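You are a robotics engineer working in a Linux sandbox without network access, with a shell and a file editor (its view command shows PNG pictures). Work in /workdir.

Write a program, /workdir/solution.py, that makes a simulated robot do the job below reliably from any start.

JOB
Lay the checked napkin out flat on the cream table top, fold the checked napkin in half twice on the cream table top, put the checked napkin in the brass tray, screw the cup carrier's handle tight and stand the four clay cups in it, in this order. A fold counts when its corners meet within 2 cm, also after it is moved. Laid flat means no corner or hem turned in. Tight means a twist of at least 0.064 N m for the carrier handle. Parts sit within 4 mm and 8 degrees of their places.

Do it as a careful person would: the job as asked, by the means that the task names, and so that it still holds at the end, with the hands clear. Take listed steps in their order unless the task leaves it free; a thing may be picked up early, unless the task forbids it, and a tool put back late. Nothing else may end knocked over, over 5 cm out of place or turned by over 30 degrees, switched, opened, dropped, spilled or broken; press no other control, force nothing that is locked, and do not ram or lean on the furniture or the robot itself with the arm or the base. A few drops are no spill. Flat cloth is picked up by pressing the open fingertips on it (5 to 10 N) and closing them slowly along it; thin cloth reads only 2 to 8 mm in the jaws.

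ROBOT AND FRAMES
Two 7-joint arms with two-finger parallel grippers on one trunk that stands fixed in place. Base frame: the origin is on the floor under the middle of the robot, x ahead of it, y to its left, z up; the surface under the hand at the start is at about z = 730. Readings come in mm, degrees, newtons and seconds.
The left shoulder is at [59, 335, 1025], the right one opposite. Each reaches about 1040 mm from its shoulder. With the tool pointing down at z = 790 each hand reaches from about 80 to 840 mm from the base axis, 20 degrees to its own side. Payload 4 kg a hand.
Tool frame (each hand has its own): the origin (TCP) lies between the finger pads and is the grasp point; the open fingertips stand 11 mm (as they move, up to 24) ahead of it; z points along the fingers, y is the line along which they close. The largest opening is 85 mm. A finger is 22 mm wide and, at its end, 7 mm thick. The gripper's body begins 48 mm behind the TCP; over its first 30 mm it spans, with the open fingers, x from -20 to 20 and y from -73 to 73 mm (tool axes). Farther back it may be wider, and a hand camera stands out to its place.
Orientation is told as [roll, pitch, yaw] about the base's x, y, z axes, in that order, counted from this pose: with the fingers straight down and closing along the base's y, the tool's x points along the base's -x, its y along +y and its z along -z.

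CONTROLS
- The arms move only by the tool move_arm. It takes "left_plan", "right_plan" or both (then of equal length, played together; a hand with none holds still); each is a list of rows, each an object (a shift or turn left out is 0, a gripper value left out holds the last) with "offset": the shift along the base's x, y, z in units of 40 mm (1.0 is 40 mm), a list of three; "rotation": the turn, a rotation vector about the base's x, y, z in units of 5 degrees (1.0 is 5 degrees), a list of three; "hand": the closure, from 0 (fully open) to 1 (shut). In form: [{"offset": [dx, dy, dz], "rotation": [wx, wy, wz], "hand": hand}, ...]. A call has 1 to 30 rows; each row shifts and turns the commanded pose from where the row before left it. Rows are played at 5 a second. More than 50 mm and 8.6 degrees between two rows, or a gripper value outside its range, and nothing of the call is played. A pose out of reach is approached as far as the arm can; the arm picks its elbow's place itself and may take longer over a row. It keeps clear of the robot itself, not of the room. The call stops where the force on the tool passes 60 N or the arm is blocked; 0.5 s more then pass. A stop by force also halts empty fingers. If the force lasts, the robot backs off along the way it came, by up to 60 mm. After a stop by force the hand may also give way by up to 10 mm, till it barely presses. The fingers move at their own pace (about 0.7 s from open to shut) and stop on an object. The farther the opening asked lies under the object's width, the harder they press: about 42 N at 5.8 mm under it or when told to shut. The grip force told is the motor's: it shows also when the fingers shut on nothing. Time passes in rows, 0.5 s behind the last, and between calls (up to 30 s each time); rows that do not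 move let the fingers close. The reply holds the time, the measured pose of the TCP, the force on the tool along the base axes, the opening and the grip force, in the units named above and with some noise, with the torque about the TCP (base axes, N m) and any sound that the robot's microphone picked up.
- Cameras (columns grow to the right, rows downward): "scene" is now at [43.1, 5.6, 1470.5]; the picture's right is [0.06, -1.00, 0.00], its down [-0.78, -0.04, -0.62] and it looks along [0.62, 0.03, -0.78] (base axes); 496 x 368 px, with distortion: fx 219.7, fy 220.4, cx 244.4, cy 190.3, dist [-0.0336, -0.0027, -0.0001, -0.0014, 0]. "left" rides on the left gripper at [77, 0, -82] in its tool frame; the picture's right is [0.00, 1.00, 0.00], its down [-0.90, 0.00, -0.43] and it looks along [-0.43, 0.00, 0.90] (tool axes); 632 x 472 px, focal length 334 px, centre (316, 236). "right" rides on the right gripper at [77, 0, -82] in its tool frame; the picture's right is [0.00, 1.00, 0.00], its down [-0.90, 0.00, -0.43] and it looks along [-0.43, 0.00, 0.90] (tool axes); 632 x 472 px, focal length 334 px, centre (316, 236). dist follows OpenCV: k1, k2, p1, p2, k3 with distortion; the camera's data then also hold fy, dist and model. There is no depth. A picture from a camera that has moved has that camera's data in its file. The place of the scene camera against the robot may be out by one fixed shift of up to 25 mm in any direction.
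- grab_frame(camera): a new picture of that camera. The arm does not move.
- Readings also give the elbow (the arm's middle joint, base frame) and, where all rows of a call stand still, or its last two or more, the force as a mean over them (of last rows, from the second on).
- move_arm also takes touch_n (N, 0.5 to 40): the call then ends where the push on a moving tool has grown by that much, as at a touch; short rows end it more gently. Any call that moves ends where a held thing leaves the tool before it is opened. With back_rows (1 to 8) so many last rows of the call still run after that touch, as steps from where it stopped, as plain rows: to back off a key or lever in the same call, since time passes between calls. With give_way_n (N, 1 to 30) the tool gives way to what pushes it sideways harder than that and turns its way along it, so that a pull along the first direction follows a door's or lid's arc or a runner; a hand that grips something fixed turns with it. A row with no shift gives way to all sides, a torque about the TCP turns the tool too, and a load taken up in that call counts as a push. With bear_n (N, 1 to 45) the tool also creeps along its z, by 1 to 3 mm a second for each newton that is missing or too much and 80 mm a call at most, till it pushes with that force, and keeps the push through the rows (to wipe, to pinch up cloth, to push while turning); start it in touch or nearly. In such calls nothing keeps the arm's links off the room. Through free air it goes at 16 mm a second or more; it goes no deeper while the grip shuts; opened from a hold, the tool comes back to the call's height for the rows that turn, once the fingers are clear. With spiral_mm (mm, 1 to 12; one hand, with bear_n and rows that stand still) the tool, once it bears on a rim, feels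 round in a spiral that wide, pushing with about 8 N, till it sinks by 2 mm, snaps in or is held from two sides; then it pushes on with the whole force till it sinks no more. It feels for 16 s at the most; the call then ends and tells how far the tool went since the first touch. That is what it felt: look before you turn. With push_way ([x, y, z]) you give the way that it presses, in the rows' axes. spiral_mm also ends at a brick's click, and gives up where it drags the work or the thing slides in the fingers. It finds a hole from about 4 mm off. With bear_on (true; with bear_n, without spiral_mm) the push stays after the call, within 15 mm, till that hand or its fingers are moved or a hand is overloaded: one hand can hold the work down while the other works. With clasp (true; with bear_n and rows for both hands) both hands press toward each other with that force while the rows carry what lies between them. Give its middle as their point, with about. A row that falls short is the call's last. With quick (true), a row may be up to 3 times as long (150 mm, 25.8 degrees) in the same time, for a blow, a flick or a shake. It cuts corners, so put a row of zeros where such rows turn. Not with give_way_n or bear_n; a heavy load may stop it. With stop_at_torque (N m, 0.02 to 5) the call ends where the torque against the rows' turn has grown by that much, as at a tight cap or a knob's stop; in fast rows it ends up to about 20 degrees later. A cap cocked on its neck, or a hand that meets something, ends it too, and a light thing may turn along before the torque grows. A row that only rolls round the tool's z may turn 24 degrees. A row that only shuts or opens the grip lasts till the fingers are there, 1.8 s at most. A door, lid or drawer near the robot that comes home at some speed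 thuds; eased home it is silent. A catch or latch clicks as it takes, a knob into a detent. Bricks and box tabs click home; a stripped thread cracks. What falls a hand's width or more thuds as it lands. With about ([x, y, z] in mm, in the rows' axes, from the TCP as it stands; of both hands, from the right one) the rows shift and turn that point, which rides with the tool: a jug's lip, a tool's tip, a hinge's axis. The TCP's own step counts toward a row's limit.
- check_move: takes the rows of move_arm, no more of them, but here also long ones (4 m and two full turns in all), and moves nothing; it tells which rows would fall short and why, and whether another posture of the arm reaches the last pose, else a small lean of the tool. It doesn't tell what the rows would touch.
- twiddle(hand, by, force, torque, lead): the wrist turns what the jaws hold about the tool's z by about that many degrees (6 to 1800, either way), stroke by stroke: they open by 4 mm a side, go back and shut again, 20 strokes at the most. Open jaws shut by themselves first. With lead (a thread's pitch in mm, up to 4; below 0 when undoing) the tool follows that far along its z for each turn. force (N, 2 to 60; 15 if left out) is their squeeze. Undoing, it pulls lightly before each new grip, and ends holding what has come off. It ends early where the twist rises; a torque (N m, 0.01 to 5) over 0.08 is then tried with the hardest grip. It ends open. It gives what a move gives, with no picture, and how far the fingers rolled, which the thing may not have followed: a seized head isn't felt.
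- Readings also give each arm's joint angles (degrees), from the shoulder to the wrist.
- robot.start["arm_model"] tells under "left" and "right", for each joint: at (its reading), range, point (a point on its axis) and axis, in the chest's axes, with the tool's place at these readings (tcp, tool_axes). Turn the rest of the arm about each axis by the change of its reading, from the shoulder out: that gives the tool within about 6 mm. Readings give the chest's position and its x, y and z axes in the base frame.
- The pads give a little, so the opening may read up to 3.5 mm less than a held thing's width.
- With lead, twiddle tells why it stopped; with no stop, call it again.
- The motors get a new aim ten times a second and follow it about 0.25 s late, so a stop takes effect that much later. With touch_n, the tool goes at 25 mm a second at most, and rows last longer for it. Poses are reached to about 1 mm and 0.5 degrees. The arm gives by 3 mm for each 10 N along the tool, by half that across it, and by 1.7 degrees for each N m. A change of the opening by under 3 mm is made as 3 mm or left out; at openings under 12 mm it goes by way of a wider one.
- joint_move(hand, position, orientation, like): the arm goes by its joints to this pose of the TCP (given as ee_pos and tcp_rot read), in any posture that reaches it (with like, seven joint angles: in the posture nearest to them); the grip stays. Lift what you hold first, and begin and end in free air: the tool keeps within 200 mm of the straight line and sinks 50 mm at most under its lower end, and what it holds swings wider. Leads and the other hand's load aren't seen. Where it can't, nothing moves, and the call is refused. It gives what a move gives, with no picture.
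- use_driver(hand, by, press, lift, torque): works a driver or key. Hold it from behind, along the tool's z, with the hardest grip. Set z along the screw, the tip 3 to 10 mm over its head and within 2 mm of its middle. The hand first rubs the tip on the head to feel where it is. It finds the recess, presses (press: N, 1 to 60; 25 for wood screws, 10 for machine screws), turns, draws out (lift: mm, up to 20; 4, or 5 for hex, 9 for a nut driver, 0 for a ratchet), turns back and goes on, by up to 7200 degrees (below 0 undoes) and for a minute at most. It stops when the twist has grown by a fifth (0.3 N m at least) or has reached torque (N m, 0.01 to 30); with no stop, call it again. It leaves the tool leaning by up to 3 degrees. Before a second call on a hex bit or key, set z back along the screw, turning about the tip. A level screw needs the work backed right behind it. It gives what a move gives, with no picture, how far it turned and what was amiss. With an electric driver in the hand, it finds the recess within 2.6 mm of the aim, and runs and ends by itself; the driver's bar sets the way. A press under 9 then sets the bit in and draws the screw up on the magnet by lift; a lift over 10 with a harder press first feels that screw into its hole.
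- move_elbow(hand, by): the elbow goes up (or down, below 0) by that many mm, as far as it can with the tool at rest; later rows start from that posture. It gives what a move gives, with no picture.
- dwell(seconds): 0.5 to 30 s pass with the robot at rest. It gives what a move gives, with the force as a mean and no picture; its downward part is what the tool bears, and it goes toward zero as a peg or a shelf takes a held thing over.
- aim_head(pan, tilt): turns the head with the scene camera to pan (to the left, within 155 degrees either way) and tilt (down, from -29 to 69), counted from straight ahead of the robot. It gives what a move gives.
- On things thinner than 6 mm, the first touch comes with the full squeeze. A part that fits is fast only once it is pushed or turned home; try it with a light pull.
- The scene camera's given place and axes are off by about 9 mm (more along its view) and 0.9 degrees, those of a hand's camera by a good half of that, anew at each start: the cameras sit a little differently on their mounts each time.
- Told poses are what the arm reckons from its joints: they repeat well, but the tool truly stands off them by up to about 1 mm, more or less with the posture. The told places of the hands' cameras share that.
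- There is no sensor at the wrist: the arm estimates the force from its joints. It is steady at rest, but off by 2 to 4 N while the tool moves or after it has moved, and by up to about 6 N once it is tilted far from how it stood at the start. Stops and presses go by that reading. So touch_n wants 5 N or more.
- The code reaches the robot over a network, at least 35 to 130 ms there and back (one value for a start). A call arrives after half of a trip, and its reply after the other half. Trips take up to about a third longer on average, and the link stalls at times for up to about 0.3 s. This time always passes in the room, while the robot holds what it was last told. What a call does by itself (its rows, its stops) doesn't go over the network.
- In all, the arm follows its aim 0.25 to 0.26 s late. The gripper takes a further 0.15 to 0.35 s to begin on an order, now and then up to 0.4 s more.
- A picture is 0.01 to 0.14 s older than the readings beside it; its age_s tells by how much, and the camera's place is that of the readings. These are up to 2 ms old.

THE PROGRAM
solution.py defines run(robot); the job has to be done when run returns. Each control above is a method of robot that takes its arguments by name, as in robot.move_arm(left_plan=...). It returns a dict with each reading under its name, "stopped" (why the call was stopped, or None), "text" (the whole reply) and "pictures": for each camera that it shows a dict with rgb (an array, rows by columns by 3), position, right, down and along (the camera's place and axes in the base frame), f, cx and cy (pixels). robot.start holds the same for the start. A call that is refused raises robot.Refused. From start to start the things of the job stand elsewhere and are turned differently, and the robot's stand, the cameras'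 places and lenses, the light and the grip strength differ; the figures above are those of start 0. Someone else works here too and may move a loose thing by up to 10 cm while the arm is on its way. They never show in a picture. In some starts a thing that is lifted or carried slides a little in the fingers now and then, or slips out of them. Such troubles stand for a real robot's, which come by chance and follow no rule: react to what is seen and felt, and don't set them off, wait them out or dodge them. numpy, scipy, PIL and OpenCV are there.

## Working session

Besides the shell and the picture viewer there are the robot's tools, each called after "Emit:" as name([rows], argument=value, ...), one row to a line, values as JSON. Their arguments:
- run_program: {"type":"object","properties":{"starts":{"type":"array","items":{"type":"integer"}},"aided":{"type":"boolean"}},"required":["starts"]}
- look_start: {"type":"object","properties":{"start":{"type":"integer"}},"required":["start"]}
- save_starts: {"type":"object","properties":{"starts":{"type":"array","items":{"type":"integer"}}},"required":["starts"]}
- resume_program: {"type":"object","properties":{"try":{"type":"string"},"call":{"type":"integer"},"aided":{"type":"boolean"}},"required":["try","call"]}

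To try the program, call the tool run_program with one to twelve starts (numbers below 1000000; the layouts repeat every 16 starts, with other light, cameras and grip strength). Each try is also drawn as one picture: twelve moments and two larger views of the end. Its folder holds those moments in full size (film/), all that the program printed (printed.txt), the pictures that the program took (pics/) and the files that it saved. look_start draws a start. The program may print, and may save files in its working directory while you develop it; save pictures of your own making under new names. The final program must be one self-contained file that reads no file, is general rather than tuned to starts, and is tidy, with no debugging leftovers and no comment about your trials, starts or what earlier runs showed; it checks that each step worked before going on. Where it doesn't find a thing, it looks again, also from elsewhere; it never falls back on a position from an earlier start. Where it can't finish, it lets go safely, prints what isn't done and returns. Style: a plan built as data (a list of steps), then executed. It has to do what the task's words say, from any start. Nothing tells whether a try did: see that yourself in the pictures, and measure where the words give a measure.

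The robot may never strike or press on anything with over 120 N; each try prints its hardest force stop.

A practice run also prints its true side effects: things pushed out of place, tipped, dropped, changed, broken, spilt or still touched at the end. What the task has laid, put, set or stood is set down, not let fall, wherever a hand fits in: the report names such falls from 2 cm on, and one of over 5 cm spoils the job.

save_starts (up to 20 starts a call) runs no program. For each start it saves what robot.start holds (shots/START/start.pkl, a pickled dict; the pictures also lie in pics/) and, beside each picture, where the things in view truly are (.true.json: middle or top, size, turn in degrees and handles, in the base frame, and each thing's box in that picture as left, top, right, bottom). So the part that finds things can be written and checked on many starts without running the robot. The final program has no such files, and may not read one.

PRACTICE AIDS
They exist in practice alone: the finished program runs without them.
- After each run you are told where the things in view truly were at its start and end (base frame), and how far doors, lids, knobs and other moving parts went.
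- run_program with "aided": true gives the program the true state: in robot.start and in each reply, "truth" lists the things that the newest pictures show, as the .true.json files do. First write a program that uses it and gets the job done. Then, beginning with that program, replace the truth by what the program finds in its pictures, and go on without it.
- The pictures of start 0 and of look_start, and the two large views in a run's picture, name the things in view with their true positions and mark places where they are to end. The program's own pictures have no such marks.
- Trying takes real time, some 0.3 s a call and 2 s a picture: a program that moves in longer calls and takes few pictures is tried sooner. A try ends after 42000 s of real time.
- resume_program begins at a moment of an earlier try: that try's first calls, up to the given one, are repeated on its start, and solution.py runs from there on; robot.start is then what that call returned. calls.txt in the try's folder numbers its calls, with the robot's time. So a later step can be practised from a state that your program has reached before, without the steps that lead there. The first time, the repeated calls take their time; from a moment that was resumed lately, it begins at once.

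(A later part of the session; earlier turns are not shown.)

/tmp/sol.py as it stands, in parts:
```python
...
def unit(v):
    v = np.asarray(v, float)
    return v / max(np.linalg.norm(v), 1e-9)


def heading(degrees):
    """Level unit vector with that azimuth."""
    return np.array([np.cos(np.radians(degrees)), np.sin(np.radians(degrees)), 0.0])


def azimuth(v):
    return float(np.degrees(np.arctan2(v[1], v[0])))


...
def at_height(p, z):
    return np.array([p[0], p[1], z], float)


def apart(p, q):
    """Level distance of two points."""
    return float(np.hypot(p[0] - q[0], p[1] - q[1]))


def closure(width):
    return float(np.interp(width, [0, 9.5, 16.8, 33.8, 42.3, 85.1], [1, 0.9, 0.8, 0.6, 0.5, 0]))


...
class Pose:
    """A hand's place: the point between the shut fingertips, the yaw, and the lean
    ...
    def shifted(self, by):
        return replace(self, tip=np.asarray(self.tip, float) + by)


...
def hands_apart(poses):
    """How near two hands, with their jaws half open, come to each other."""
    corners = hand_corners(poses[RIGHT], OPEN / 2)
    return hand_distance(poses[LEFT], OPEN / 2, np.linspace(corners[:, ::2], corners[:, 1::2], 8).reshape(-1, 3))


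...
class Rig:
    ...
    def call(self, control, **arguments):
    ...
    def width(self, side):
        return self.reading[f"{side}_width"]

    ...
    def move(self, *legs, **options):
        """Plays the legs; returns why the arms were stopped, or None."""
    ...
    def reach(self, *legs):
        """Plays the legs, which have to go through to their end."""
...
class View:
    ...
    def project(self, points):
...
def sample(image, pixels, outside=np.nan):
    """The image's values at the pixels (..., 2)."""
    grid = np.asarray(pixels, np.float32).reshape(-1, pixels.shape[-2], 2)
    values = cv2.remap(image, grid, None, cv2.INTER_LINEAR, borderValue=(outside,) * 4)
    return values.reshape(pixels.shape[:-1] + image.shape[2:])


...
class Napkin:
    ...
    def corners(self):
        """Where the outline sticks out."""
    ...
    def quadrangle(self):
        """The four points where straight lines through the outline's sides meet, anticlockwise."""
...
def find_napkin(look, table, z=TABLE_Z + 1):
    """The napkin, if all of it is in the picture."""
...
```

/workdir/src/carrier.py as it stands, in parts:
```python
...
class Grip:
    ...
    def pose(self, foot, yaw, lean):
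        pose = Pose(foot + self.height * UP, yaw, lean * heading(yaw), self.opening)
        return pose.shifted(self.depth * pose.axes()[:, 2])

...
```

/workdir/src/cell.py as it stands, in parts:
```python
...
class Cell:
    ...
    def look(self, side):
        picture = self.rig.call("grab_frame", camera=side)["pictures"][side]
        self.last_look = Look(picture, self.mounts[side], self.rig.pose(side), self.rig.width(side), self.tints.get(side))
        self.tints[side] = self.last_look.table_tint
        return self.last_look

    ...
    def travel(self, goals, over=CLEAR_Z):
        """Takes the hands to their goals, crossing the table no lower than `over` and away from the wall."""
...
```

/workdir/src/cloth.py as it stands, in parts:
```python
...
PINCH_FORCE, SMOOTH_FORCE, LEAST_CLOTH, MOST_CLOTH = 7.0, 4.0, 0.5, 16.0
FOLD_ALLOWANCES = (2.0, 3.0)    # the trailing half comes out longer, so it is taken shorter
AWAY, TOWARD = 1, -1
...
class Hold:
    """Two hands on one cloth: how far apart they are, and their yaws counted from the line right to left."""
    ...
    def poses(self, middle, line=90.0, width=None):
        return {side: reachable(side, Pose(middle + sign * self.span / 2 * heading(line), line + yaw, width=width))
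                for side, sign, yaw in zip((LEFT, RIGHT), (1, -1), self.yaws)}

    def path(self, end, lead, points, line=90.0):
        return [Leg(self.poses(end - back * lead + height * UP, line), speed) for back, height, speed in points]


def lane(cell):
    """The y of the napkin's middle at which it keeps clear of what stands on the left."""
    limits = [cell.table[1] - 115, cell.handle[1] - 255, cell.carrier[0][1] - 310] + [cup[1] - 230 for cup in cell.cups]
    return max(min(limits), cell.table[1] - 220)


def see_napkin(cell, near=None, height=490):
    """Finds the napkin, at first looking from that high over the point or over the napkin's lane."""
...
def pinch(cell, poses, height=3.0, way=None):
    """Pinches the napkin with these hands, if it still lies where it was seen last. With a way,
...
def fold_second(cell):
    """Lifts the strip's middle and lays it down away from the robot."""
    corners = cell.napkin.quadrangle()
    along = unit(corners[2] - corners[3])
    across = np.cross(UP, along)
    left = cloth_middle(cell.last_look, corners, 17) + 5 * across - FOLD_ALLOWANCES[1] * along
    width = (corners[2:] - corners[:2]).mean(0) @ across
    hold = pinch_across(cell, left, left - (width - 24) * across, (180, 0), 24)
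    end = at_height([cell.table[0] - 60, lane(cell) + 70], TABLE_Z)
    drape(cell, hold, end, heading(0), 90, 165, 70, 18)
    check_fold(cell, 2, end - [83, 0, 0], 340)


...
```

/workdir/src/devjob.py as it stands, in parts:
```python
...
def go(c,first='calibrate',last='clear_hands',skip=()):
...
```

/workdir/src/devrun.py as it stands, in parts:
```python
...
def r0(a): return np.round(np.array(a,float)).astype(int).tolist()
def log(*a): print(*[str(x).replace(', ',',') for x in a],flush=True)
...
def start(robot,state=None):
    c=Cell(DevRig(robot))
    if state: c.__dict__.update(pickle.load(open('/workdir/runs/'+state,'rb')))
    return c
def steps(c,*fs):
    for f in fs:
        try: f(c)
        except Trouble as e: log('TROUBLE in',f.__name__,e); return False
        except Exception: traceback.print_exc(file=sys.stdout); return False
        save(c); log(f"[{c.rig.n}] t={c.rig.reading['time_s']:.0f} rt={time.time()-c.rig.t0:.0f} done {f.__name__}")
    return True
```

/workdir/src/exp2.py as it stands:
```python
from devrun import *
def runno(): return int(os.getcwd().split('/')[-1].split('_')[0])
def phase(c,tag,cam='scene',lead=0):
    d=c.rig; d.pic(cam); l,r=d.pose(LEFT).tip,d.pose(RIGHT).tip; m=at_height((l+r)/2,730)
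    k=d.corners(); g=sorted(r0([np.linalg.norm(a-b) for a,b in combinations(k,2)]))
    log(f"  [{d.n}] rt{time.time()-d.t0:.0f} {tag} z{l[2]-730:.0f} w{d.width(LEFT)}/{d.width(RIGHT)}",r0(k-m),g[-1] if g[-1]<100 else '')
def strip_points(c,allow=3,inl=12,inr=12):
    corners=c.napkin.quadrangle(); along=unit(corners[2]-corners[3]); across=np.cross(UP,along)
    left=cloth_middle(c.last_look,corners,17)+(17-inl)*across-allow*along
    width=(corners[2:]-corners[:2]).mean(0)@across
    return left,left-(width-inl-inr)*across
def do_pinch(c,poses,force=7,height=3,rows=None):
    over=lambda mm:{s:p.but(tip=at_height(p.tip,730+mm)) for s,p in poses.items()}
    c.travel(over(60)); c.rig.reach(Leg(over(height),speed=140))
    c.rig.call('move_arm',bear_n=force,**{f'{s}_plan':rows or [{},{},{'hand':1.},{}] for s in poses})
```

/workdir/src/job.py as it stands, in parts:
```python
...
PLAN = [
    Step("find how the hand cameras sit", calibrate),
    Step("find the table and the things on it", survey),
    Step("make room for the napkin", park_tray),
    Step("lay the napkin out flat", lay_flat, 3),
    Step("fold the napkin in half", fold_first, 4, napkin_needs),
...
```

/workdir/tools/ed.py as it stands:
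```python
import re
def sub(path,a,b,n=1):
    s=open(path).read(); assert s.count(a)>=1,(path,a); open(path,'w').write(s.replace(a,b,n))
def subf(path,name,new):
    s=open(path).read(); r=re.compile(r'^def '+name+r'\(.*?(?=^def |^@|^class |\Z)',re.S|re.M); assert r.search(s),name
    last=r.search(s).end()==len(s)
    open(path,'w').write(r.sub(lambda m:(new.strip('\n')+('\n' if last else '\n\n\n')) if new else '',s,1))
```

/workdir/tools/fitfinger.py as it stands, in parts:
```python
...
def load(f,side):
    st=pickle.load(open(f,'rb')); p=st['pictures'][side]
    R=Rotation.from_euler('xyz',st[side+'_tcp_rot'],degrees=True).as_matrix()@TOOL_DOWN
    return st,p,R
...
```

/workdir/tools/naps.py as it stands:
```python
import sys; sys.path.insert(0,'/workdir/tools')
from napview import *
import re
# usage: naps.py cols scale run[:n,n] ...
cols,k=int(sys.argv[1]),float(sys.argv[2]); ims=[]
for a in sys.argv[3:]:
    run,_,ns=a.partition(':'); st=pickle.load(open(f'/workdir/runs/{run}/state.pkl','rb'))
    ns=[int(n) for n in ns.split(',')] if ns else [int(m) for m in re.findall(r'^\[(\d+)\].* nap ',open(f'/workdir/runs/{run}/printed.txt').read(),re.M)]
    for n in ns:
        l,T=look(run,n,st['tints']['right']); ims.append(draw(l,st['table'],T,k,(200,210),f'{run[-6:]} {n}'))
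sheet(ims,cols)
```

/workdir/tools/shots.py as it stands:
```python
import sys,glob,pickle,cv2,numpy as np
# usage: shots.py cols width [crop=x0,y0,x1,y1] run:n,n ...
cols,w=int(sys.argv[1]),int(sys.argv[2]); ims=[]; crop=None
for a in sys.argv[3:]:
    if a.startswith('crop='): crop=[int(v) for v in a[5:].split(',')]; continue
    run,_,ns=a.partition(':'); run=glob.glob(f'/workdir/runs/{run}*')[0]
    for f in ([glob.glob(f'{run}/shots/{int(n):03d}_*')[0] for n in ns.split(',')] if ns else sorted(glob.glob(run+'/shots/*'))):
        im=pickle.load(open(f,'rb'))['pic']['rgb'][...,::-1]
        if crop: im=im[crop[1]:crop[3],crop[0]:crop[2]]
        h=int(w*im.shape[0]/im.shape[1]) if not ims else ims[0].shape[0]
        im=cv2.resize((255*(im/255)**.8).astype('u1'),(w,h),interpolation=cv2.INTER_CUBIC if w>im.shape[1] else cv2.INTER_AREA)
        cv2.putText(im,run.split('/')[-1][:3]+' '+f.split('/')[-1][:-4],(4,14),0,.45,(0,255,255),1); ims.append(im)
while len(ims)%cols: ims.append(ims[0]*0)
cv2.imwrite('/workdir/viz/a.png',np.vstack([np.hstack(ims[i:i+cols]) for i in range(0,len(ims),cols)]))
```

```bash
cd /workdir; python3 - <<'E'
import sys; sys.path.insert(0,'/workdir/tools')
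from ed import *
sub('tools/naps.py',r"r'^\[(\d+)\].* nap '",r"r'^\[(\d+)\].*? nap '")
E
python3 tools/naps.py 4 0.95 041_start119:14,25,36,47,58,69,80,91,138,149,159,169
```

```text
(no output)
```

View /workdir/viz/a.png

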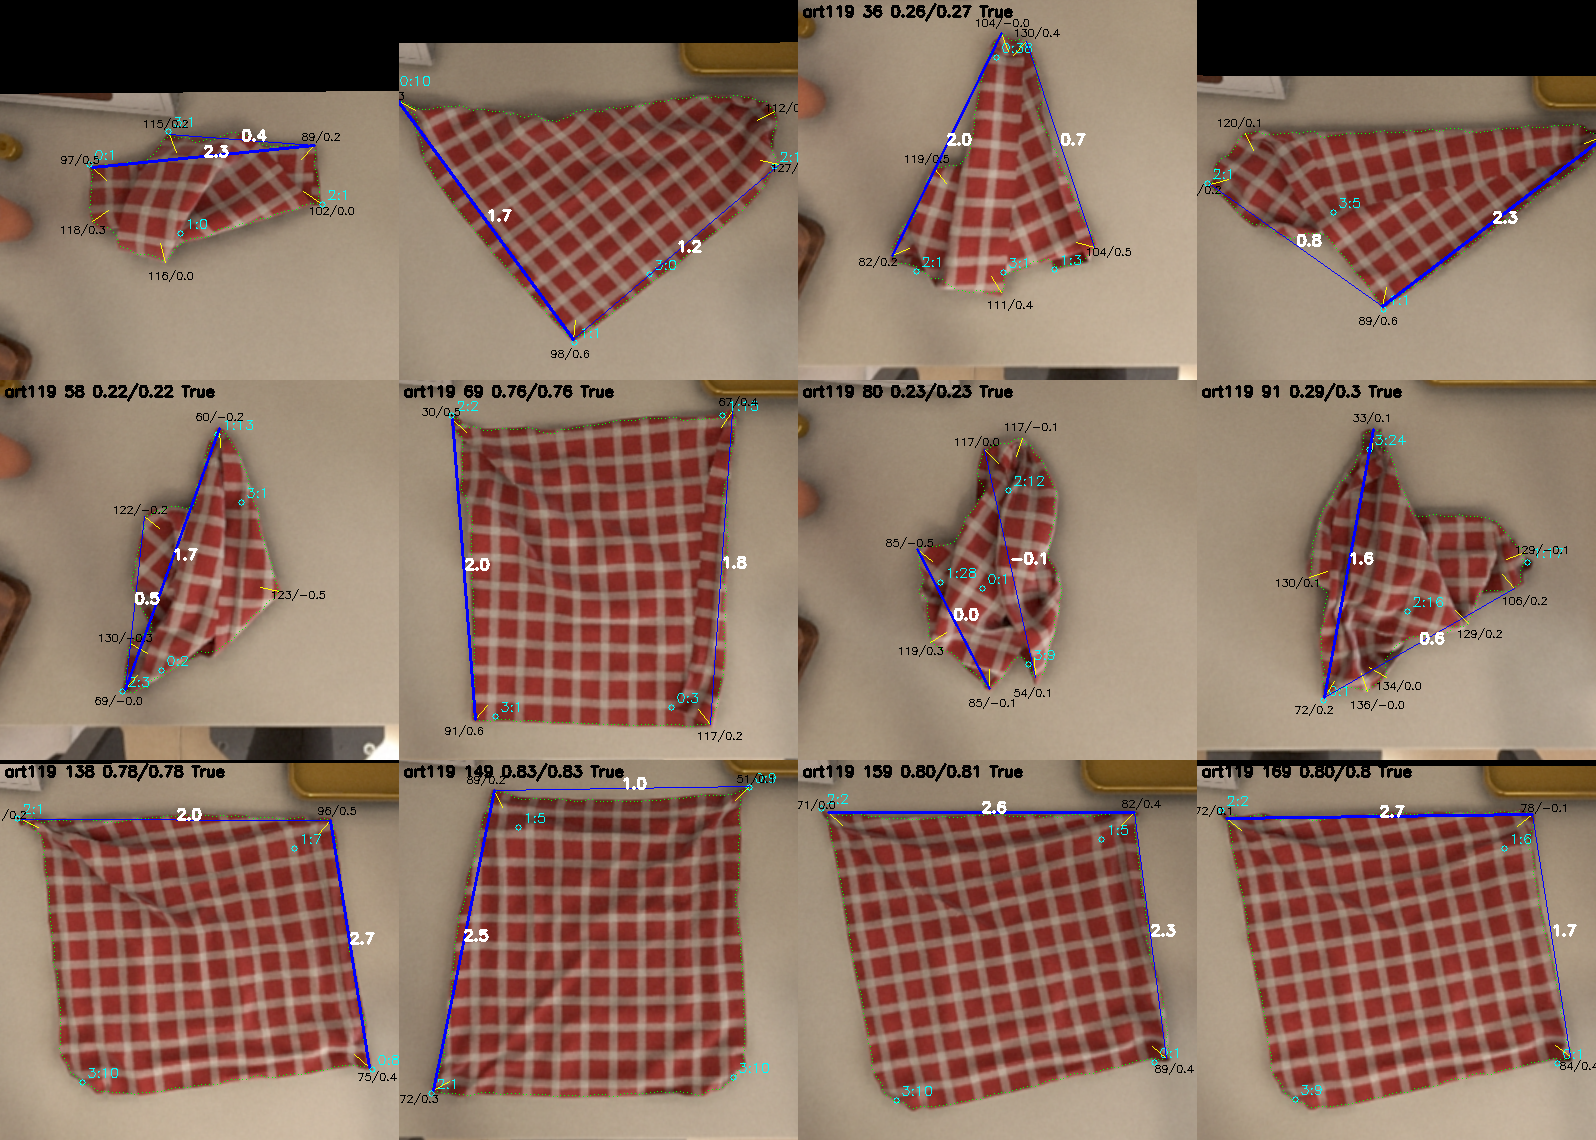

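```bash
cd /workdir; ls runs/041_start16/shots | tr '\n' ' '; python3 - <<'E'
import pickle,glob
for f in sorted(glob.glob('/workdir/runs/041_start16/shots/*')):
    d=pickle.load(open(f,'rb')); t=[x['centre'][:2] for x in d['truth'] if x['name']=='clay tea cup' and x['centre'][0]>700 and x['centre'][1]<250]
    if t: print(f[-13:-4],t,end='; ')
E
python3 tools/shots.py 4 400 041_start16:14,16,25,56,58,59,65,71
```

```text
004_right.pkl 006_left.pkl 008_right.pkl 010_right.pkl 014_right.pkl 016_right.pkl 025_right.pkl 027_right.pkl 036_right.pkl 038_right.pkl 046_right.pkl 048_right.pkl 049_left.pkl 056_right.pkl 058_right.pkl 059_left.pkl 065_right.pkl 068_right.pkl 070_right.pkl 072_right.pkl 074_right.pkl 076_right.pkl 078_right.pkl 081_right.pkl 083_right.pkl 085_right.pkl 087_right.pkl 089_right.pkl 092_right.pkl 094_right.pkl 096_right.pkl 098_right.pkl 100_right.pkl 103_right.pkl 105_right.pkl 107_right.pkl 109_right.pkl 111_right.pkl 004_right [[718.0, 151.0]]; /006_left [[718.0, 151.0]]; 008_right [[718.0, 151.0]]; 010_right [[718.0, 151.0]]; 014_right [[718.0, 151.0]]; 016_right [[774.0, 179.0]]; 025_right [[774.0, 179.0]]; 027_right [[774.0, 179.0]]; 036_right [[774.0, 179.0]]; 038_right [[774.0, 179.0]]; 046_right [[774.0, 179.0]]; 048_right [[774.0, 179.0]]; /049_left [[774.0, 179.0]]; 056_right [[774.0, 179.0]]; 058_right [[774.0, 179.0]]; /059_left [[774.0, 179.0]]; 065_right [[774.0, 179.0]]; 068_right [[774.0, 179.0]]; 070_right [[774.0, 179.0]]; 072_right [[774.0, 179.0]]; 074_right [[774.0, 179.0]]; 076_right [[774.0, 179.0]]; 078_right [[774.0, 179.0]]; 081_right [[774.0, 179.0]]; 083_right [[774.0, 179.0]]; 085_right [[774.0, 179.0]]; 087_right [[774.0, 179.0]]; 089_right [[774.0, 179.0]]; 092_right [[774.0, 179.0]]; 094_right [[774.0, 179.0]]; 096_right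 [[774.0, 179.0]]; 098_right [[774.0, 179.0]]; 100_right [[774.0, 179.0]]; 103_right [[774.0, 179.0]]; 105_right [[774.0, 179.0]]; 107_right [[774.0, 179.0]]; 109_right [[774.0, 179.0]]; 111_right [[774.0, 179.0]]; Traceback (most recent call last):
  File "/workdir/tools/shots.py", line 7, in <module>
    for f in ([glob.glob(f'{run}/shots/{int(n):03d}_*')[0] for n in ns.split(',')] if ns else sorted(glob.glob(run+'/shots/*'))):
               ~~~~~~~~~~~~~~~~~~~~~~~~~~~~~~~~~~~~~~~~^^^
IndexError: list index out of range
```

View /workdir/viz/a.png

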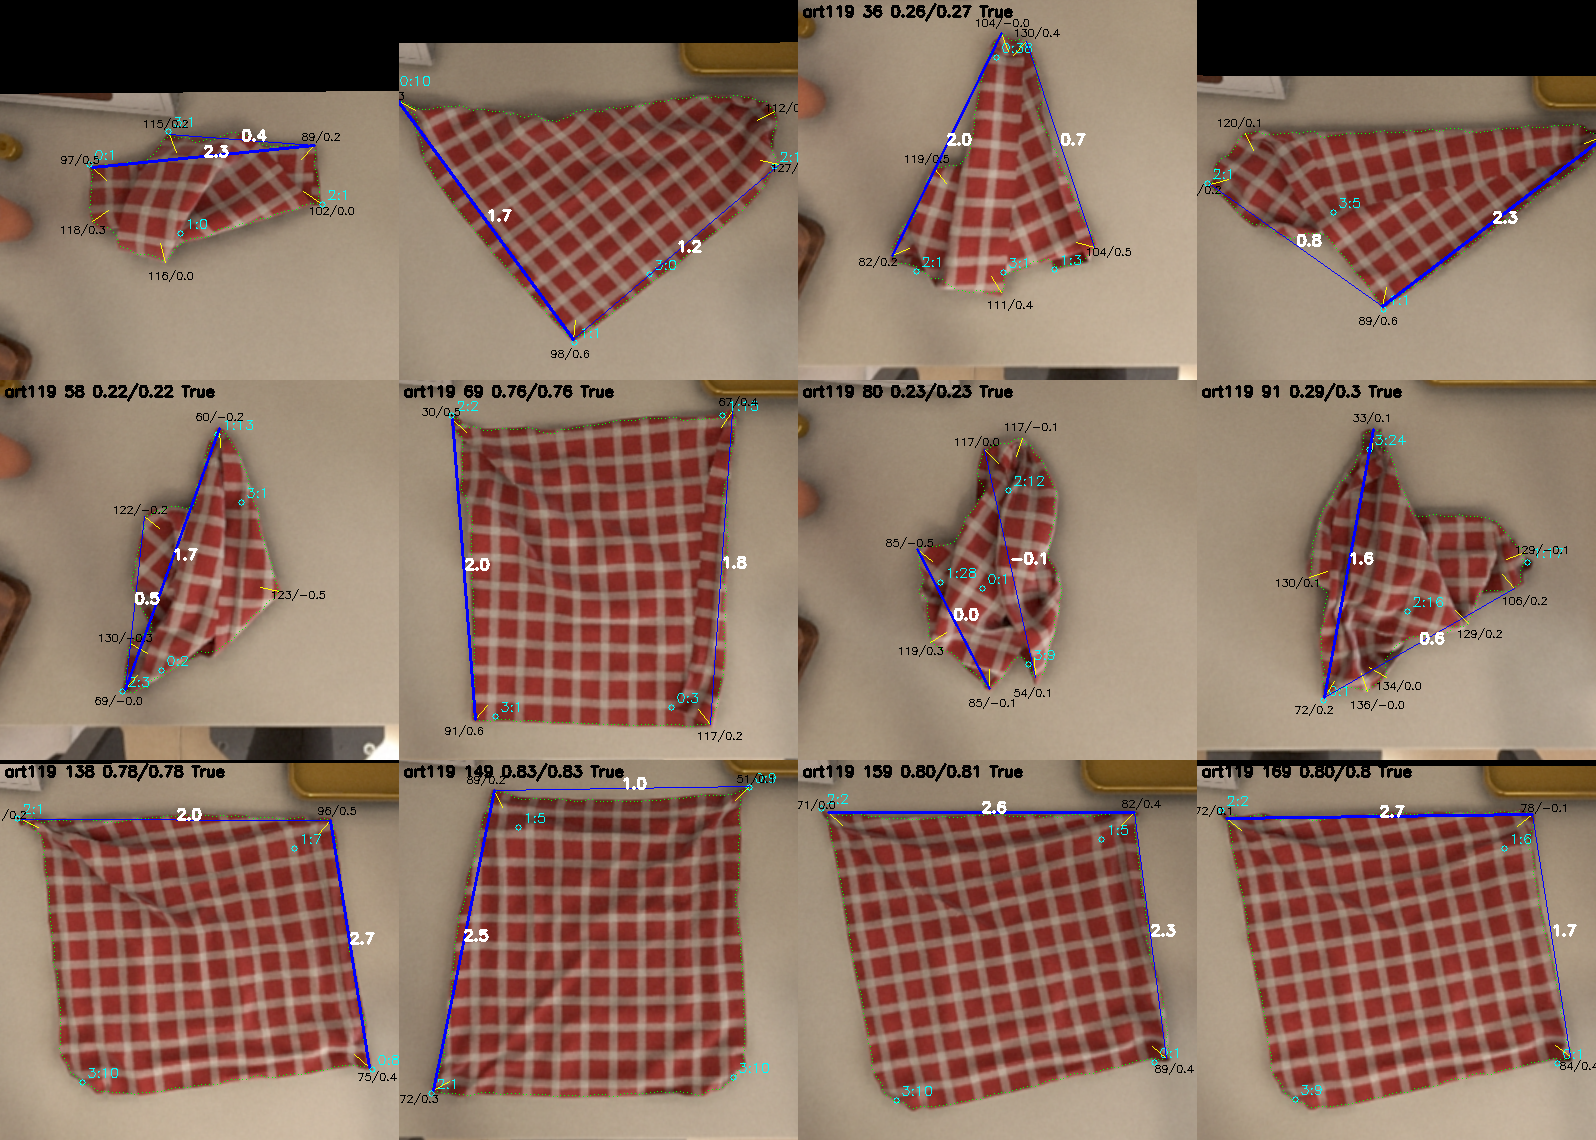

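```bash
cd /workdir; python3 tools/shots.py 4 400 041_start16:14,16,25,56,58,59,65,70
```

```text
(no output)
```

View /workdir/viz/a.png

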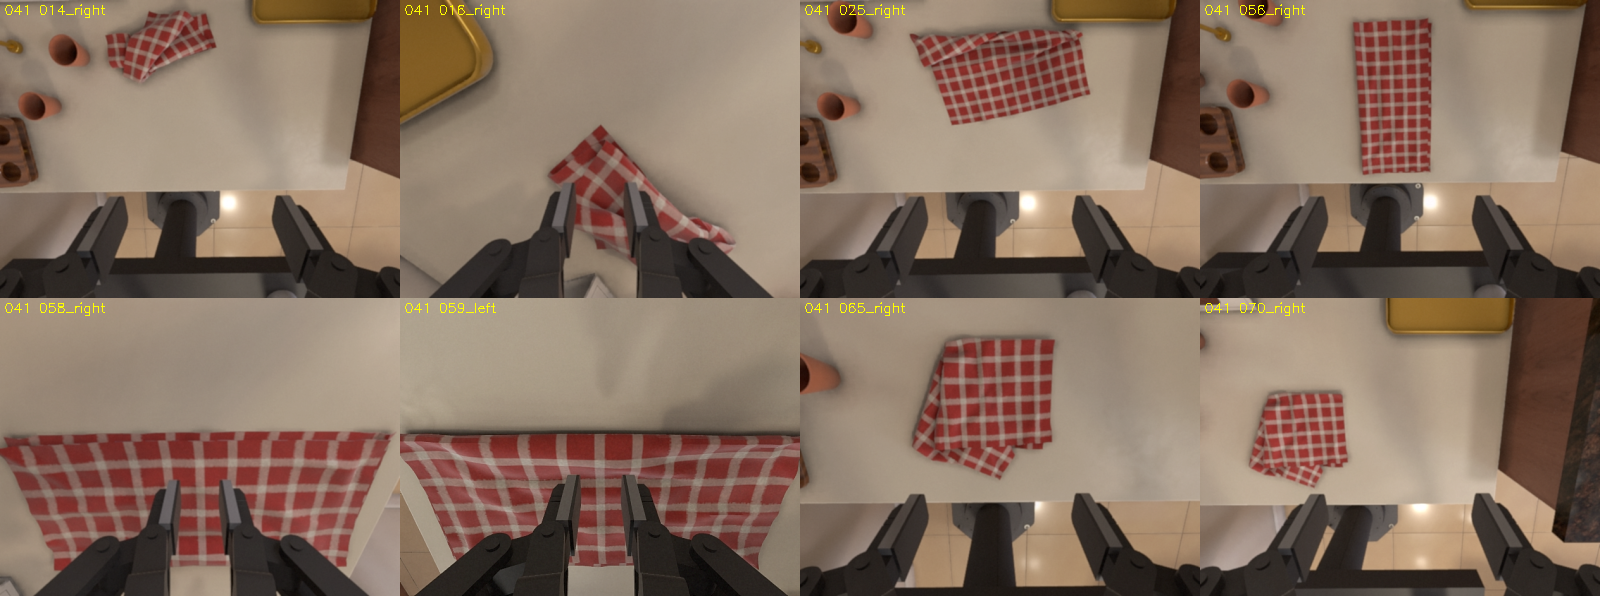

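```bash
cd /workdir
cat > solution.py <<'E'
import sys; sys.path.insert(0,'/workdir/src')
from exp2 import *
def run(robot):
    c=start(robot,'041_start16/states/056.pkl'); d=c.rig
    c.napkin=find_napkin(c.look(RIGHT),c.table,732)
    left,right=strip_points(c,0,12,17); line=azimuth(left-right); along=heading(line-90)
    def gather(tag,k0):
        d.pic(RIGHT); k=d.corners(); m=(k-k0)@along
        log(f'  [{d.n}] rt{time.time()-d.t0:.0f}',tag,f"w{d.width(RIGHT)} f{d.reading['right_grasp_force']:.0f} F{d.reading['right_wrist_force'][2]:.0f} top {m[3]-m[0]:.0f} bottom {m[2]-m[1]:.0f}",r0(k-k0)); return k
    k=d.corners(); log(r0(k-right))
    for x,op,f,mode in ((0,24,7,'fast'),(-50,30,7,'fast'),(50,24,7,'slow'),(-100,24,15,'fast'),(100,38,7,'fast')):
        p=Pose(right+x*along,line,width=op)
        c.travel({RIGHT:p.shifted(25*UP)},over=750); d.reach(Leg({RIGHT:p.shifted(3*UP)},speed=140))
        rows=[{},{},{'hand':1.},{}] if mode=='fast' else [{},{}]+[{'hand':closure(w)} for w in np.arange(op-4,11,-4) for _ in range(2)]+[{'hand':1.},{}]
        d.call('move_arm',bear_n=f,right_plan=rows); gather(f'x{x} op{op} f{f} {mode}',k)
        d.call('move_arm',bear_n=5,right_plan=[{},{'hand':closure(op)},{}]); d.move(Leg({RIGHT:p.shifted(25*UP)})); k=gather('   undone',k)
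E
```

```text
(no output)
```

Emit:
resume_program(try="041_start16", call=56, aided=true)

```text
start 16: the program ran to its end; ended at 207 s after 36 calls; force stops 0; side effects: none; picture: runs/042_start16/film.png
truly, at the start (base frame, mm): checked napkin middle [735.0, -15.0, 744.0], its own corners [[762.0, 96.0, 731.0], [695.0, 3.0, 730.0], [736.0, -142.0, 731.0], [808.0, 0.0, 731.0]], 18% lying open; cream table top top [720.0, 10.0, 730.0], turned -90.0 degrees; tea tray top [664.0, -310.0, 734.0], turned -96.0 degrees; cup carrier middle [507.0, 379.0, 753.0], turned -86.0 degrees; clay tea cup middle [649.0, 368.0, 762.0], turned -130.0 degrees; clay tea cup middle [615.0, 230.0, 762.0], turned 62.0 degrees; clay tea cup middle [718.0, 151.0, 762.0], turned 53.0 degrees; clay tea cup middle [741.0, 395.0, 762.0], turned -174.0 degrees; carrier handle middle [739.0, 288.0, 793.0], turned -99.0 degrees; brass tray middle [664.0, -310.0, 741.0], turned -96.0 degrees; carrier leaflet middle [921.0, 254.0, 863.0], turned -89.0 degrees
truly, at the end (base frame, mm): checked napkin middle [603.0, -79.0, 733.0], its own corners [[751.0, -158.0, 746.0], [757.0, -157.0, 735.0], [451.0, -174.0, 734.0], [450.0, -165.0, 737.0]], 47% lying open; cream table top top [720.0, 10.0, 730.0], turned -90.0 degrees; tea tray top [904.0, -336.0, 734.0], turned -90.0 degrees; cup carrier middle [507.0, 379.0, 753.0], turned -86.0 degrees; clay tea cup middle [649.0, 368.0, 762.0], turned -130.0 degrees; clay tea cup middle [615.0, 230.0, 762.0], turned 62.0 degrees; clay tea cup middle [774.0, 179.0, 762.0], turned 54.0 degrees; clay tea cup middle [741.0, 395.0, 762.0], turned -174.0 degrees; carrier handle middle [739.0, 288.0, 793.0], turned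 -99.0 degrees; brass tray middle [904.0, -336.0, 741.0], turned -90.0 degrees; carrier leaflet middle [921.0, 254.0, 863.0], turned -89.0 degrees
truly, parts that move: microwave turntable turns from 0 (shut) to 90 (open) degrees: 0 at the start, 0 to 0 on the way, 0 at the end; microwave door turns from 0 (shut) to 100 (open) degrees: 0 at the start, 0 to 0 on the way, 0 at the end
[[170,-9,12],[162,-18,5],[-168,-24,4],[-162,-17,8]]
  [5] rt34 x0 op24 f7 fast w2.5 f38 F6 top 27 bottom 22 [[-10,-9,1],[-5,-5,-1],[17,-13,0],[17,-14,0]]
  [8] rt58    undone w24.5 f0 F0 top 11 bottom 7 [[-3,-3,2],[1,0,0],[8,-7,0],[8,-8,0]]
  [12] rt126 x-50 op30 f7 fast w2.5 f16 F6 top 30 bottom 23 [[-8,-8,0],[-1,-2,-1],[22,-11,-1],[22,-12,1]]
  [15] rt152    undone w30.4 f0 F0 top 12 bottom 9 [[-8,-8,0],[-1,-2,-1],[8,-7,0],[4,-5,0]]
  [19] rt260 x50 op24 f7 slow w2.8 f7 F7 top 12 bottom 6 [[-13,-8,-2],[-7,-4,1],[-1,0,0],[-1,-1,0]]
  [22] rt288    undone w23.6 f0 F1 top 2 bottom -3 [[-3,-3,-1],[2,0,2],[-1,0,0],[-1,-1,0]]
  [26] rt375 x-100 op24 f15 fast w6.5 f4 F15 top 12 bottom 16 [[1,0,0],[0,0,0],[16,0,0],[13,2,2]]
  [29] rt402    undone w24.5 f0 F0 top -2 bottom 3 [[1,0,0],[0,0,0],[3,0,0],[-1,2,-1]]
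  [33] rt500 x100 op38 f7 fast w2.5 f16 F8 top 31 bottom 21 [[-26,-1,9],[-17,-4,-1],[4,-3,0],[5,-3,0]]
  [36] rt535    undone w38.4 f0 F1 top 8 bottom 8 [[-3,-2,3],[-4,-4,-1],[4,-3,0],[5,-3,0]]
```

```bash
cd /workdir
python3 - <<'E'
import sys; sys.path.insert(0,'/workdir/tools')
from ed import *
sub('src/cloth.py','FOLD_ALLOWANCES = (2.0, 3.0)','FOLD_ALLOWANCES = (0.0, 0.0)')
sub('src/cloth.py','(180, 0), 24)','(180, 0), 28)')
E
cat > solution.py <<'E'
import sys; sys.path.insert(0,'/workdir/src')
from devjob import *
def stroke(c,left,right,a,b,f):
    d=c.rig; line=azimuth(left-right); way=heading(line); mid=(left+right)/2; L=apart(left,right)
    h=Hold(L-2*a,(90,90)); P=lambda z,h=h:h.poses(at_height(mid,730+z),line,12)
    c.travel(P(40)); d.reach(Leg(P(3),speed=140)); n=int((a-b)/10)
    d.call('move_arm',bear_n=f,**{f'{s}_plan':[{},{}]+[{'offset':(sg*way*(a-b)/n/40).tolist()}]*n+[{}] for s,sg in((LEFT,1),(RIGHT,-1))})
    d.pic(RIGHT); k=d.corners(); log('  stroked',[round(np.linalg.norm(k[i]-k[i+2])) for i in(0,1)],r0(k-c.table),[r0(d.reading[s+'_wrist_force']) for s in(LEFT,RIGHT)],r0(d.pose(LEFT).tip-c.table),r0(d.pose(RIGHT).tip-c.table))
    d.reach(Leg({s:d.pose(s).shifted(50*UP) for s in(LEFT,RIGHT)}))
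def run(robot):
    c=start(robot,'041_start16/states/046.pkl'); d=c.rig
    c.napkin=find_napkin(c.look(RIGHT),c.table,732); q=c.napkin.quadrangle(); log(r0(q-c.table),apart(q[0],q[2]),apart(q[1],q[3]))
    stroke(c,q[3],q[1],65,20,4)
    cloth.see_napkin(c)
    steps(c,cloth.fold_first,cloth.fold_second,cloth.fetch_tray,cloth.put_in_tray)
E
```

```text
(no output)
```

Emit:
resume_program(try="041_start16", call=46, aided=true)

```text
start 16: the program ran to its end; ended at 211 s after 42 calls; force stops 0; side effects: none; picture: runs/043_start16/film.png
truly, at the start (base frame, mm): checked napkin middle [735.0, -15.0, 744.0], its own corners [[762.0, 96.0, 731.0], [695.0, 3.0, 730.0], [736.0, -142.0, 731.0], [808.0, 0.0, 731.0]], 18% lying open; cream table top top [720.0, 10.0, 730.0], turned -90.0 degrees; tea tray top [664.0, -310.0, 734.0], turned -96.0 degrees; cup carrier middle [507.0, 379.0, 753.0], turned -86.0 degrees; clay tea cup middle [649.0, 368.0, 762.0], turned -130.0 degrees; clay tea cup middle [615.0, 230.0, 762.0], turned 62.0 degrees; clay tea cup middle [718.0, 151.0, 762.0], turned 53.0 degrees; clay tea cup middle [741.0, 395.0, 762.0], turned -174.0 degrees; carrier handle middle [739.0, 288.0, 793.0], turned -99.0 degrees; brass tray middle [664.0, -310.0, 741.0], turned -96.0 degrees; carrier leaflet middle [921.0, 254.0, 863.0], turned -89.0 degrees
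truly, at the end (base frame, mm): checked napkin middle [587.0, -30.0, 734.0], its own corners [[508.0, -113.0, 731.0], [490.0, -93.0, 733.0], [509.0, -112.0, 735.0], [500.0, -106.0, 740.0]], 26% lying open; cream table top top [720.0, 10.0, 730.0], turned -90.0 degrees; tea tray top [630.0, -268.0, 734.0], turned -90.0 degrees; cup carrier middle [507.0, 379.0, 753.0], turned -86.0 degrees; clay tea cup middle [649.0, 368.0, 762.0], turned -130.0 degrees; clay tea cup middle [615.0, 230.0, 762.0], turned 62.0 degrees; clay tea cup middle [774.0, 179.0, 762.0], turned 54.0 degrees; brass tray middle [630.0, -268.0, 741.0], turned -90.0 degrees; carrier leaflet middle [921.0, 254.0, 863.0], turned -89.0 degrees
truly, parts that move: microwave turntable turns from 0 (shut) to 90 (open) degrees: 0 at the start, 0 to 0 on the way, 0 at the end; microwave door turns from 0 (shut) to 100 (open) degrees: 0 at the start, 0 to 0 on the way, 0 at the end
[[-273,-294,0],[50,-276,0],[43,50,0],[-278,37,0]] 467.1351801719518 453.3883807040412
  stroked [415,488] [[32,26,8],[-290,45,17],[-252,-276,4],[62,-293,8]] [[6,0,4],[-6,3,6]] [-261,22,2] [34,-259,2]
[12] nap 0.87 s[302,305,319,317] b[1,9,2,1] | 0.87
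   pinch l[-79,-14] y275 l0 w6.5 f16 r[-53,-307] y275 l0 w6.8 f16
[22] nap 0.47 s[339,159,329,158] b[6,7,1,3] | top-bot far[1,0][-10,-6,8] near[2,3][-7,1,6] len 335/332
[22] t=164 rt=335 done fold_first
   pinch l[-126,-14] y269 l0 w2.5 f14 r[-128,-149] y89 l0 w3.1 f5
[31] nap 0.25 s[176,165,166,167] b[11,1,6,4] | GAP 27 [[0,6,-7,1],[1,-12,13,3],[2,7,-6,5],[3,-2,0,10]]
[31] t=187 rt=588 done fold_second
[37] t=201 rt=629 done fetch_tray
[39] nap 0.25 s[177,165,165,167] b[11,1,6,4] | GAP 27 [[0,6,-7,1],[1,-12,13,3],[2,7,-6,5],[3,-2,0,10]]
  SHORT by 25 ['left hand out of reach, approached as far as the arm can: row 2 (row 2: joint 4 at its end (1 is at the shoulder); short by 8.0 mm and 2.0 degrees)', "left joints allow a turn about the tool's z of: [280.0, -60.0]", "right joints allow a turn about the tool's z of: [70.0, -290.0]"] [[670.0, 36.0, 761.0], [664.0, -102.0, 753.0]] [23.2, 83.7, 17.0, 2.7, -22.8, 103.5, -111.0]
   pinch l[-48,24] y268 l16 w30.4 f0 r[-54,-113] y88 l16 w30.1 f0
TROUBLE in put_in_tray the left hand fell short of [671.0,36.0,736.0]
```

```bash
cd /workdir
tail -3 runs/043_start16/calls.txt; ls runs/043_start16/states
cat > solution.py <<'E'
import sys; sys.path.insert(0,'/workdir/src')
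from devjob import *
def gap(c,tag,cam=RIGHT):
    d=c.rig; d.pic(cam); k=d.corners(); log(f'  [{d.n}] rt{time.time()-d.t0:.0f}',tag,'gap',round(max(np.linalg.norm(a-b) for a,b in combinations(k,2))),r0(k-c.ref),f"w{d.width(RIGHT)} z{d.pose(RIGHT).tip[2]-730:.1f} F{d.reading['right_wrist_force'][2]}")
def run(robot):
    c=start(robot,'043_start16/states/031.pkl'); d=c.rig
    q=find_napkin(c.look(RIGHT),c.table,734).quadrangle(); c.ref=q[0]; u=unit(unit(q[1]-q[0])+unit(q[3]-q[0]))
    for w in (26,14):
        p=Pose(q[0]+13*u,azimuth(u)+180,width=56)
        c.travel({RIGHT:p.shifted(35*UP)},over=760); gap(c,'over')
        d.reach(Leg({RIGHT:p.shifted(-1*UP)},speed=140))
        d.call('move_arm',bear_n=4,right_plan=[{},{}]+[{'hand':closure(x)} for x in np.linspace(50,w,5)]+[{},{}]); gap(c,f'closed {w}')
        d.move(Leg({RIGHT:p.shifted(2*UP)}),Leg({RIGHT:p.shifted(2*UP)},rows=2),Leg({RIGHT:p.shifted(35*UP)})); gap(c,'released')
E
```

```text
86 209.2 s move_arm
87 209.3 s grab_frame
88 210.6 s move_arm
012.pkl
022.pkl
031.pkl
037.pkl
039.pkl
```

Emit:
resume_program(try="043_start16", call=77, aided=true)

```text
start 16: the program ran to its end; ended at 206 s after 15 calls; force stops 0; side effects: none; picture: runs/044_start16/film.png
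truly, at the start (base frame, mm): checked napkin middle [735.0, -15.0, 744.0], its own corners [[762.0, 96.0, 731.0], [695.0, 3.0, 730.0], [736.0, -142.0, 731.0], [808.0, 0.0, 731.0]], 18% lying open; cream table top top [720.0, 10.0, 730.0], turned -90.0 degrees; tea tray top [664.0, -310.0, 734.0], turned -96.0 degrees; cup carrier middle [507.0, 379.0, 753.0], turned -86.0 degrees; clay tea cup middle [649.0, 368.0, 762.0], turned -130.0 degrees; clay tea cup middle [615.0, 230.0, 762.0], turned 62.0 degrees; clay tea cup middle [718.0, 151.0, 762.0], turned 53.0 degrees; clay tea cup middle [741.0, 395.0, 762.0], turned -174.0 degrees; carrier handle middle [739.0, 288.0, 793.0], turned -99.0 degrees; brass tray middle [664.0, -310.0, 741.0], turned -96.0 degrees; carrier leaflet middle [921.0, 254.0, 863.0], turned -89.0 degrees
truly, at the end (base frame, mm): checked napkin middle [584.0, -29.0, 734.0], its own corners [[499.0, -103.0, 731.0], [489.0, -88.0, 731.0], [500.0, -103.0, 739.0], [493.0, -100.0, 740.0]], 25% lying open; cream table top top [720.0, 10.0, 730.0], turned -90.0 degrees; tea tray top [904.0, -336.0, 734.0], turned -90.0 degrees; cup carrier middle [507.0, 379.0, 753.0], turned -86.0 degrees; clay tea cup middle [649.0, 368.0, 762.0], turned -130.0 degrees; clay tea cup middle [615.0, 230.0, 762.0], turned 62.0 degrees; clay tea cup middle [774.0, 179.0, 762.0], turned 54.0 degrees; clay tea cup middle [741.0, 395.0, 762.0], turned -174.0 degrees; carrier handle middle [739.0, 288.0, 793.0], turned -99.0 degrees; carrier leaflet middle [921.0, 254.0, 863.0], turned -89.0 degrees
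truly, parts that move: microwave door turns from 0 (shut) to 100 (open) degrees: 0 at the start, 0 to 0 on the way, 0 at the end
  [3] rt9 over gap 27 [[15,-7,1],[-3,13,3],[16,-6,5],[7,0,10]] w56.7 z34.2 F0.2
  [6] rt65 closed 26 gap 26 [[8,3,1],[10,12,1],[13,2,11],[11,3,25]] w24.5 z1.4 F3.7
  [8] rt77 released gap 26 [[10,-3,1],[-5,16,1],[13,-2,4],[3,3,9]] w56.4 z33.3 F0.5
  [10] rt81 over gap 26 [[10,-3,1],[-5,16,1],[13,-2,4],[3,3,9]] w56.4 z35.5 F1.2
  [13] rt127 closed 14 gap 22 [[8,7,4],[17,16,1],[11,6,15],[8,5,18]] w13.9 z0.7 F3.7
  [15] rt141 released gap 20 [[6,3,1],[-4,18,1],[7,3,9],[0,6,10]] w56.1 z32.0 F0.7
```

```bash
cd /workdir; python3 tools/shots.py 4 400 crop=150,120,480,400 044
```

```text
(no output)
```

View /workdir/viz/a.png

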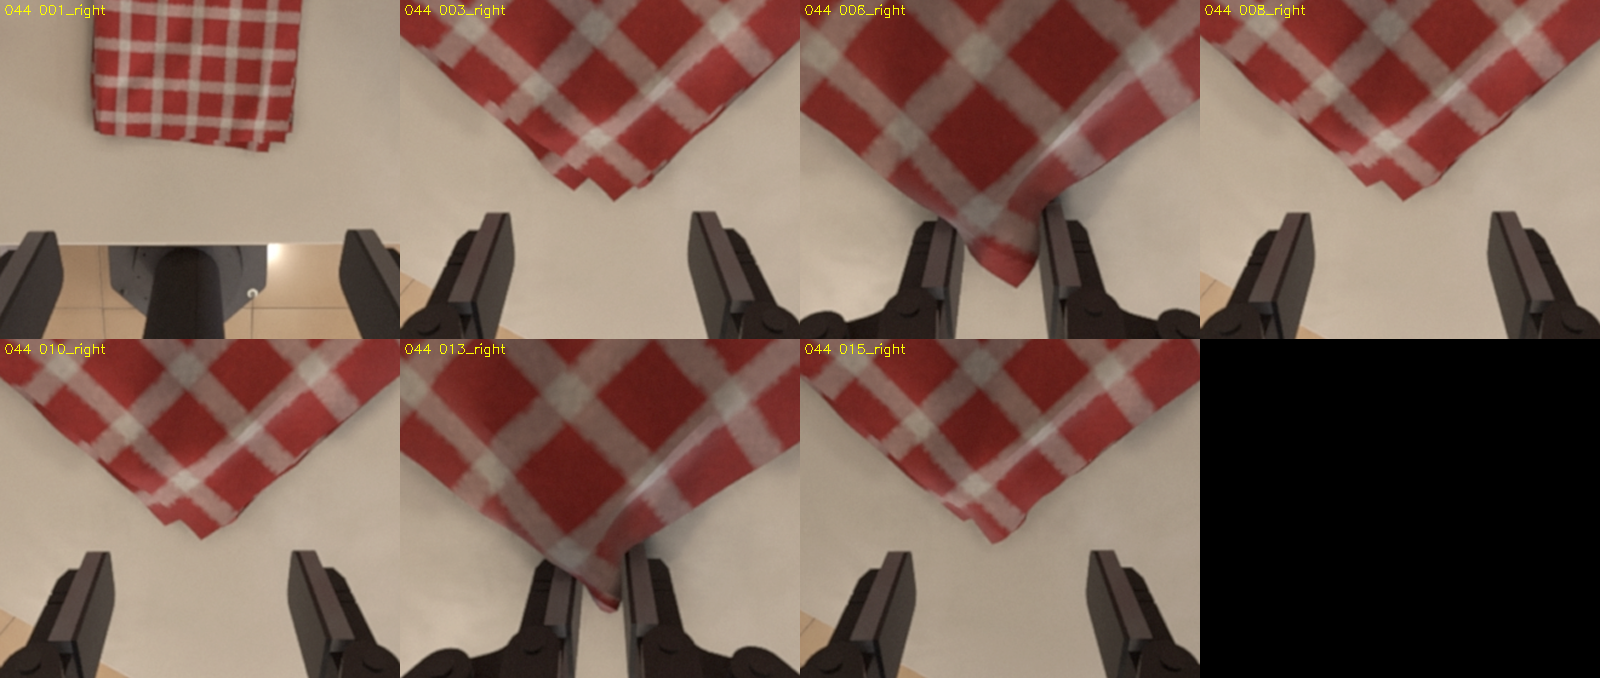

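```bash
cd /workdir
cat > src/exp3.py <<'E'
from devjob import *
def gap(c,tag,cam='scene'):
    d=c.rig; d.pic(cam); k=d.corners(); g=round(max(np.linalg.norm(a-b) for a,b in combinations(k,2)))
    log(f'  [{d.n}] rt{time.time()-d.t0:.0f}',tag,g if g<100 else '',r0(k-at_height(d.pose(RIGHT).tip,730)),f"w{d.width(LEFT)}/{d.width(RIGHT)} f{d.reading['left_grasp_force']:.0f}/{d.reading['right_grasp_force']:.0f}")
def end_corner(look,guess,lead,out,z=3):
    a,b=np.arange(-14,45),np.arange(-60,35)
    red=sample(look.red,look.project(at_height(guess,730+z)+a[:,None,None]*lead+b[:,None]*out),0)>0.13
    return red
E
python3 - <<'E'
import sys; sys.path.insert(0,'/workdir/src')
from cloth import *
for yaws in ((135,45),(150,30),(160,20),(180,0)):
    print(yaws,[round(hands_apart(Hold(s,yaws).poses(np.array([600,-100,740.])))) for s in (143,137,130)])
E
cat > solution.py <<'E'
import sys; sys.path.insert(0,'/workdir/src')
from exp3 import *
def run(robot):
    c=start(robot,'041_start16/states/056.pkl'); d=c.rig
    q=find_napkin(c.look(RIGHT),c.table,732).quadrangle(); across=unit(q[2]-q[1]); ahead=np.cross(across,UP)
    left,right=q[2]-12*across-22*ahead,q[1]+15*across-22*ahead
    hold=Hold(apart(left,right),(150,30)); line=azimuth(left-right); mid=(left+right)/2; log(hold,r0(d.corners()-right))
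    cloth.pinch(c,hold.poses(mid,line,36)); gap(c,'pinched',RIGHT)
    hold=replace(hold,span=hold.span-2)
    d.reach(Leg(hold.poses(mid+[-8,0,40],line),speed=200)); gap(c,'lifted',RIGHT)
    F=at_height([c.table[0]-40,lane(c)+20],730); X=heading(0)
    P=lambda *pts:[Leg(hold.poses(F+x*X+z*UP),v) for x,z,v in pts]
    d.reach(*P((-20,220,220),(30,345,220),(100,345,220))); gap(c,'hang')
    d.reach(*P((80,305,120),(-100,235,200),(-257,123,180))); gap(c,'zig')
    d.reach(*P((-175,150,180),(-110,112,180),(-65,50,150))); gap(c,'zag',RIGHT); d.pic(LEFT)
    k=d.corners(); free=(k[2]+k[3])/2; goal=at_height(free,730)+[-19,10,0]
    end=goal+[0,hold.span/2,0]
    d.reach(Leg(hold.poses(end+[-25,0,24]),120),Leg(hold.poses(end+9*UP),80)); gap(c,'placed',RIGHT)
    d.call('move_arm',bear_n=3,**{f'{s}_plan':[{},{},{'hand':closure(34)},{},{}] for s in(LEFT,RIGHT)})
    d.reach(Leg({s:d.pose(s).shifted(50*UP) for s in(LEFT,RIGHT)})); gap(c,'released',RIGHT)
    cloth.see_napkin(c,F-[83,0,0],340)
E
```

```text
(135, 45) [19, 13, 6]
(150, 30) [23, 17, 10]
(160, 20) [22, 16, 9]
(180, 0) [27, 21, 14]
```

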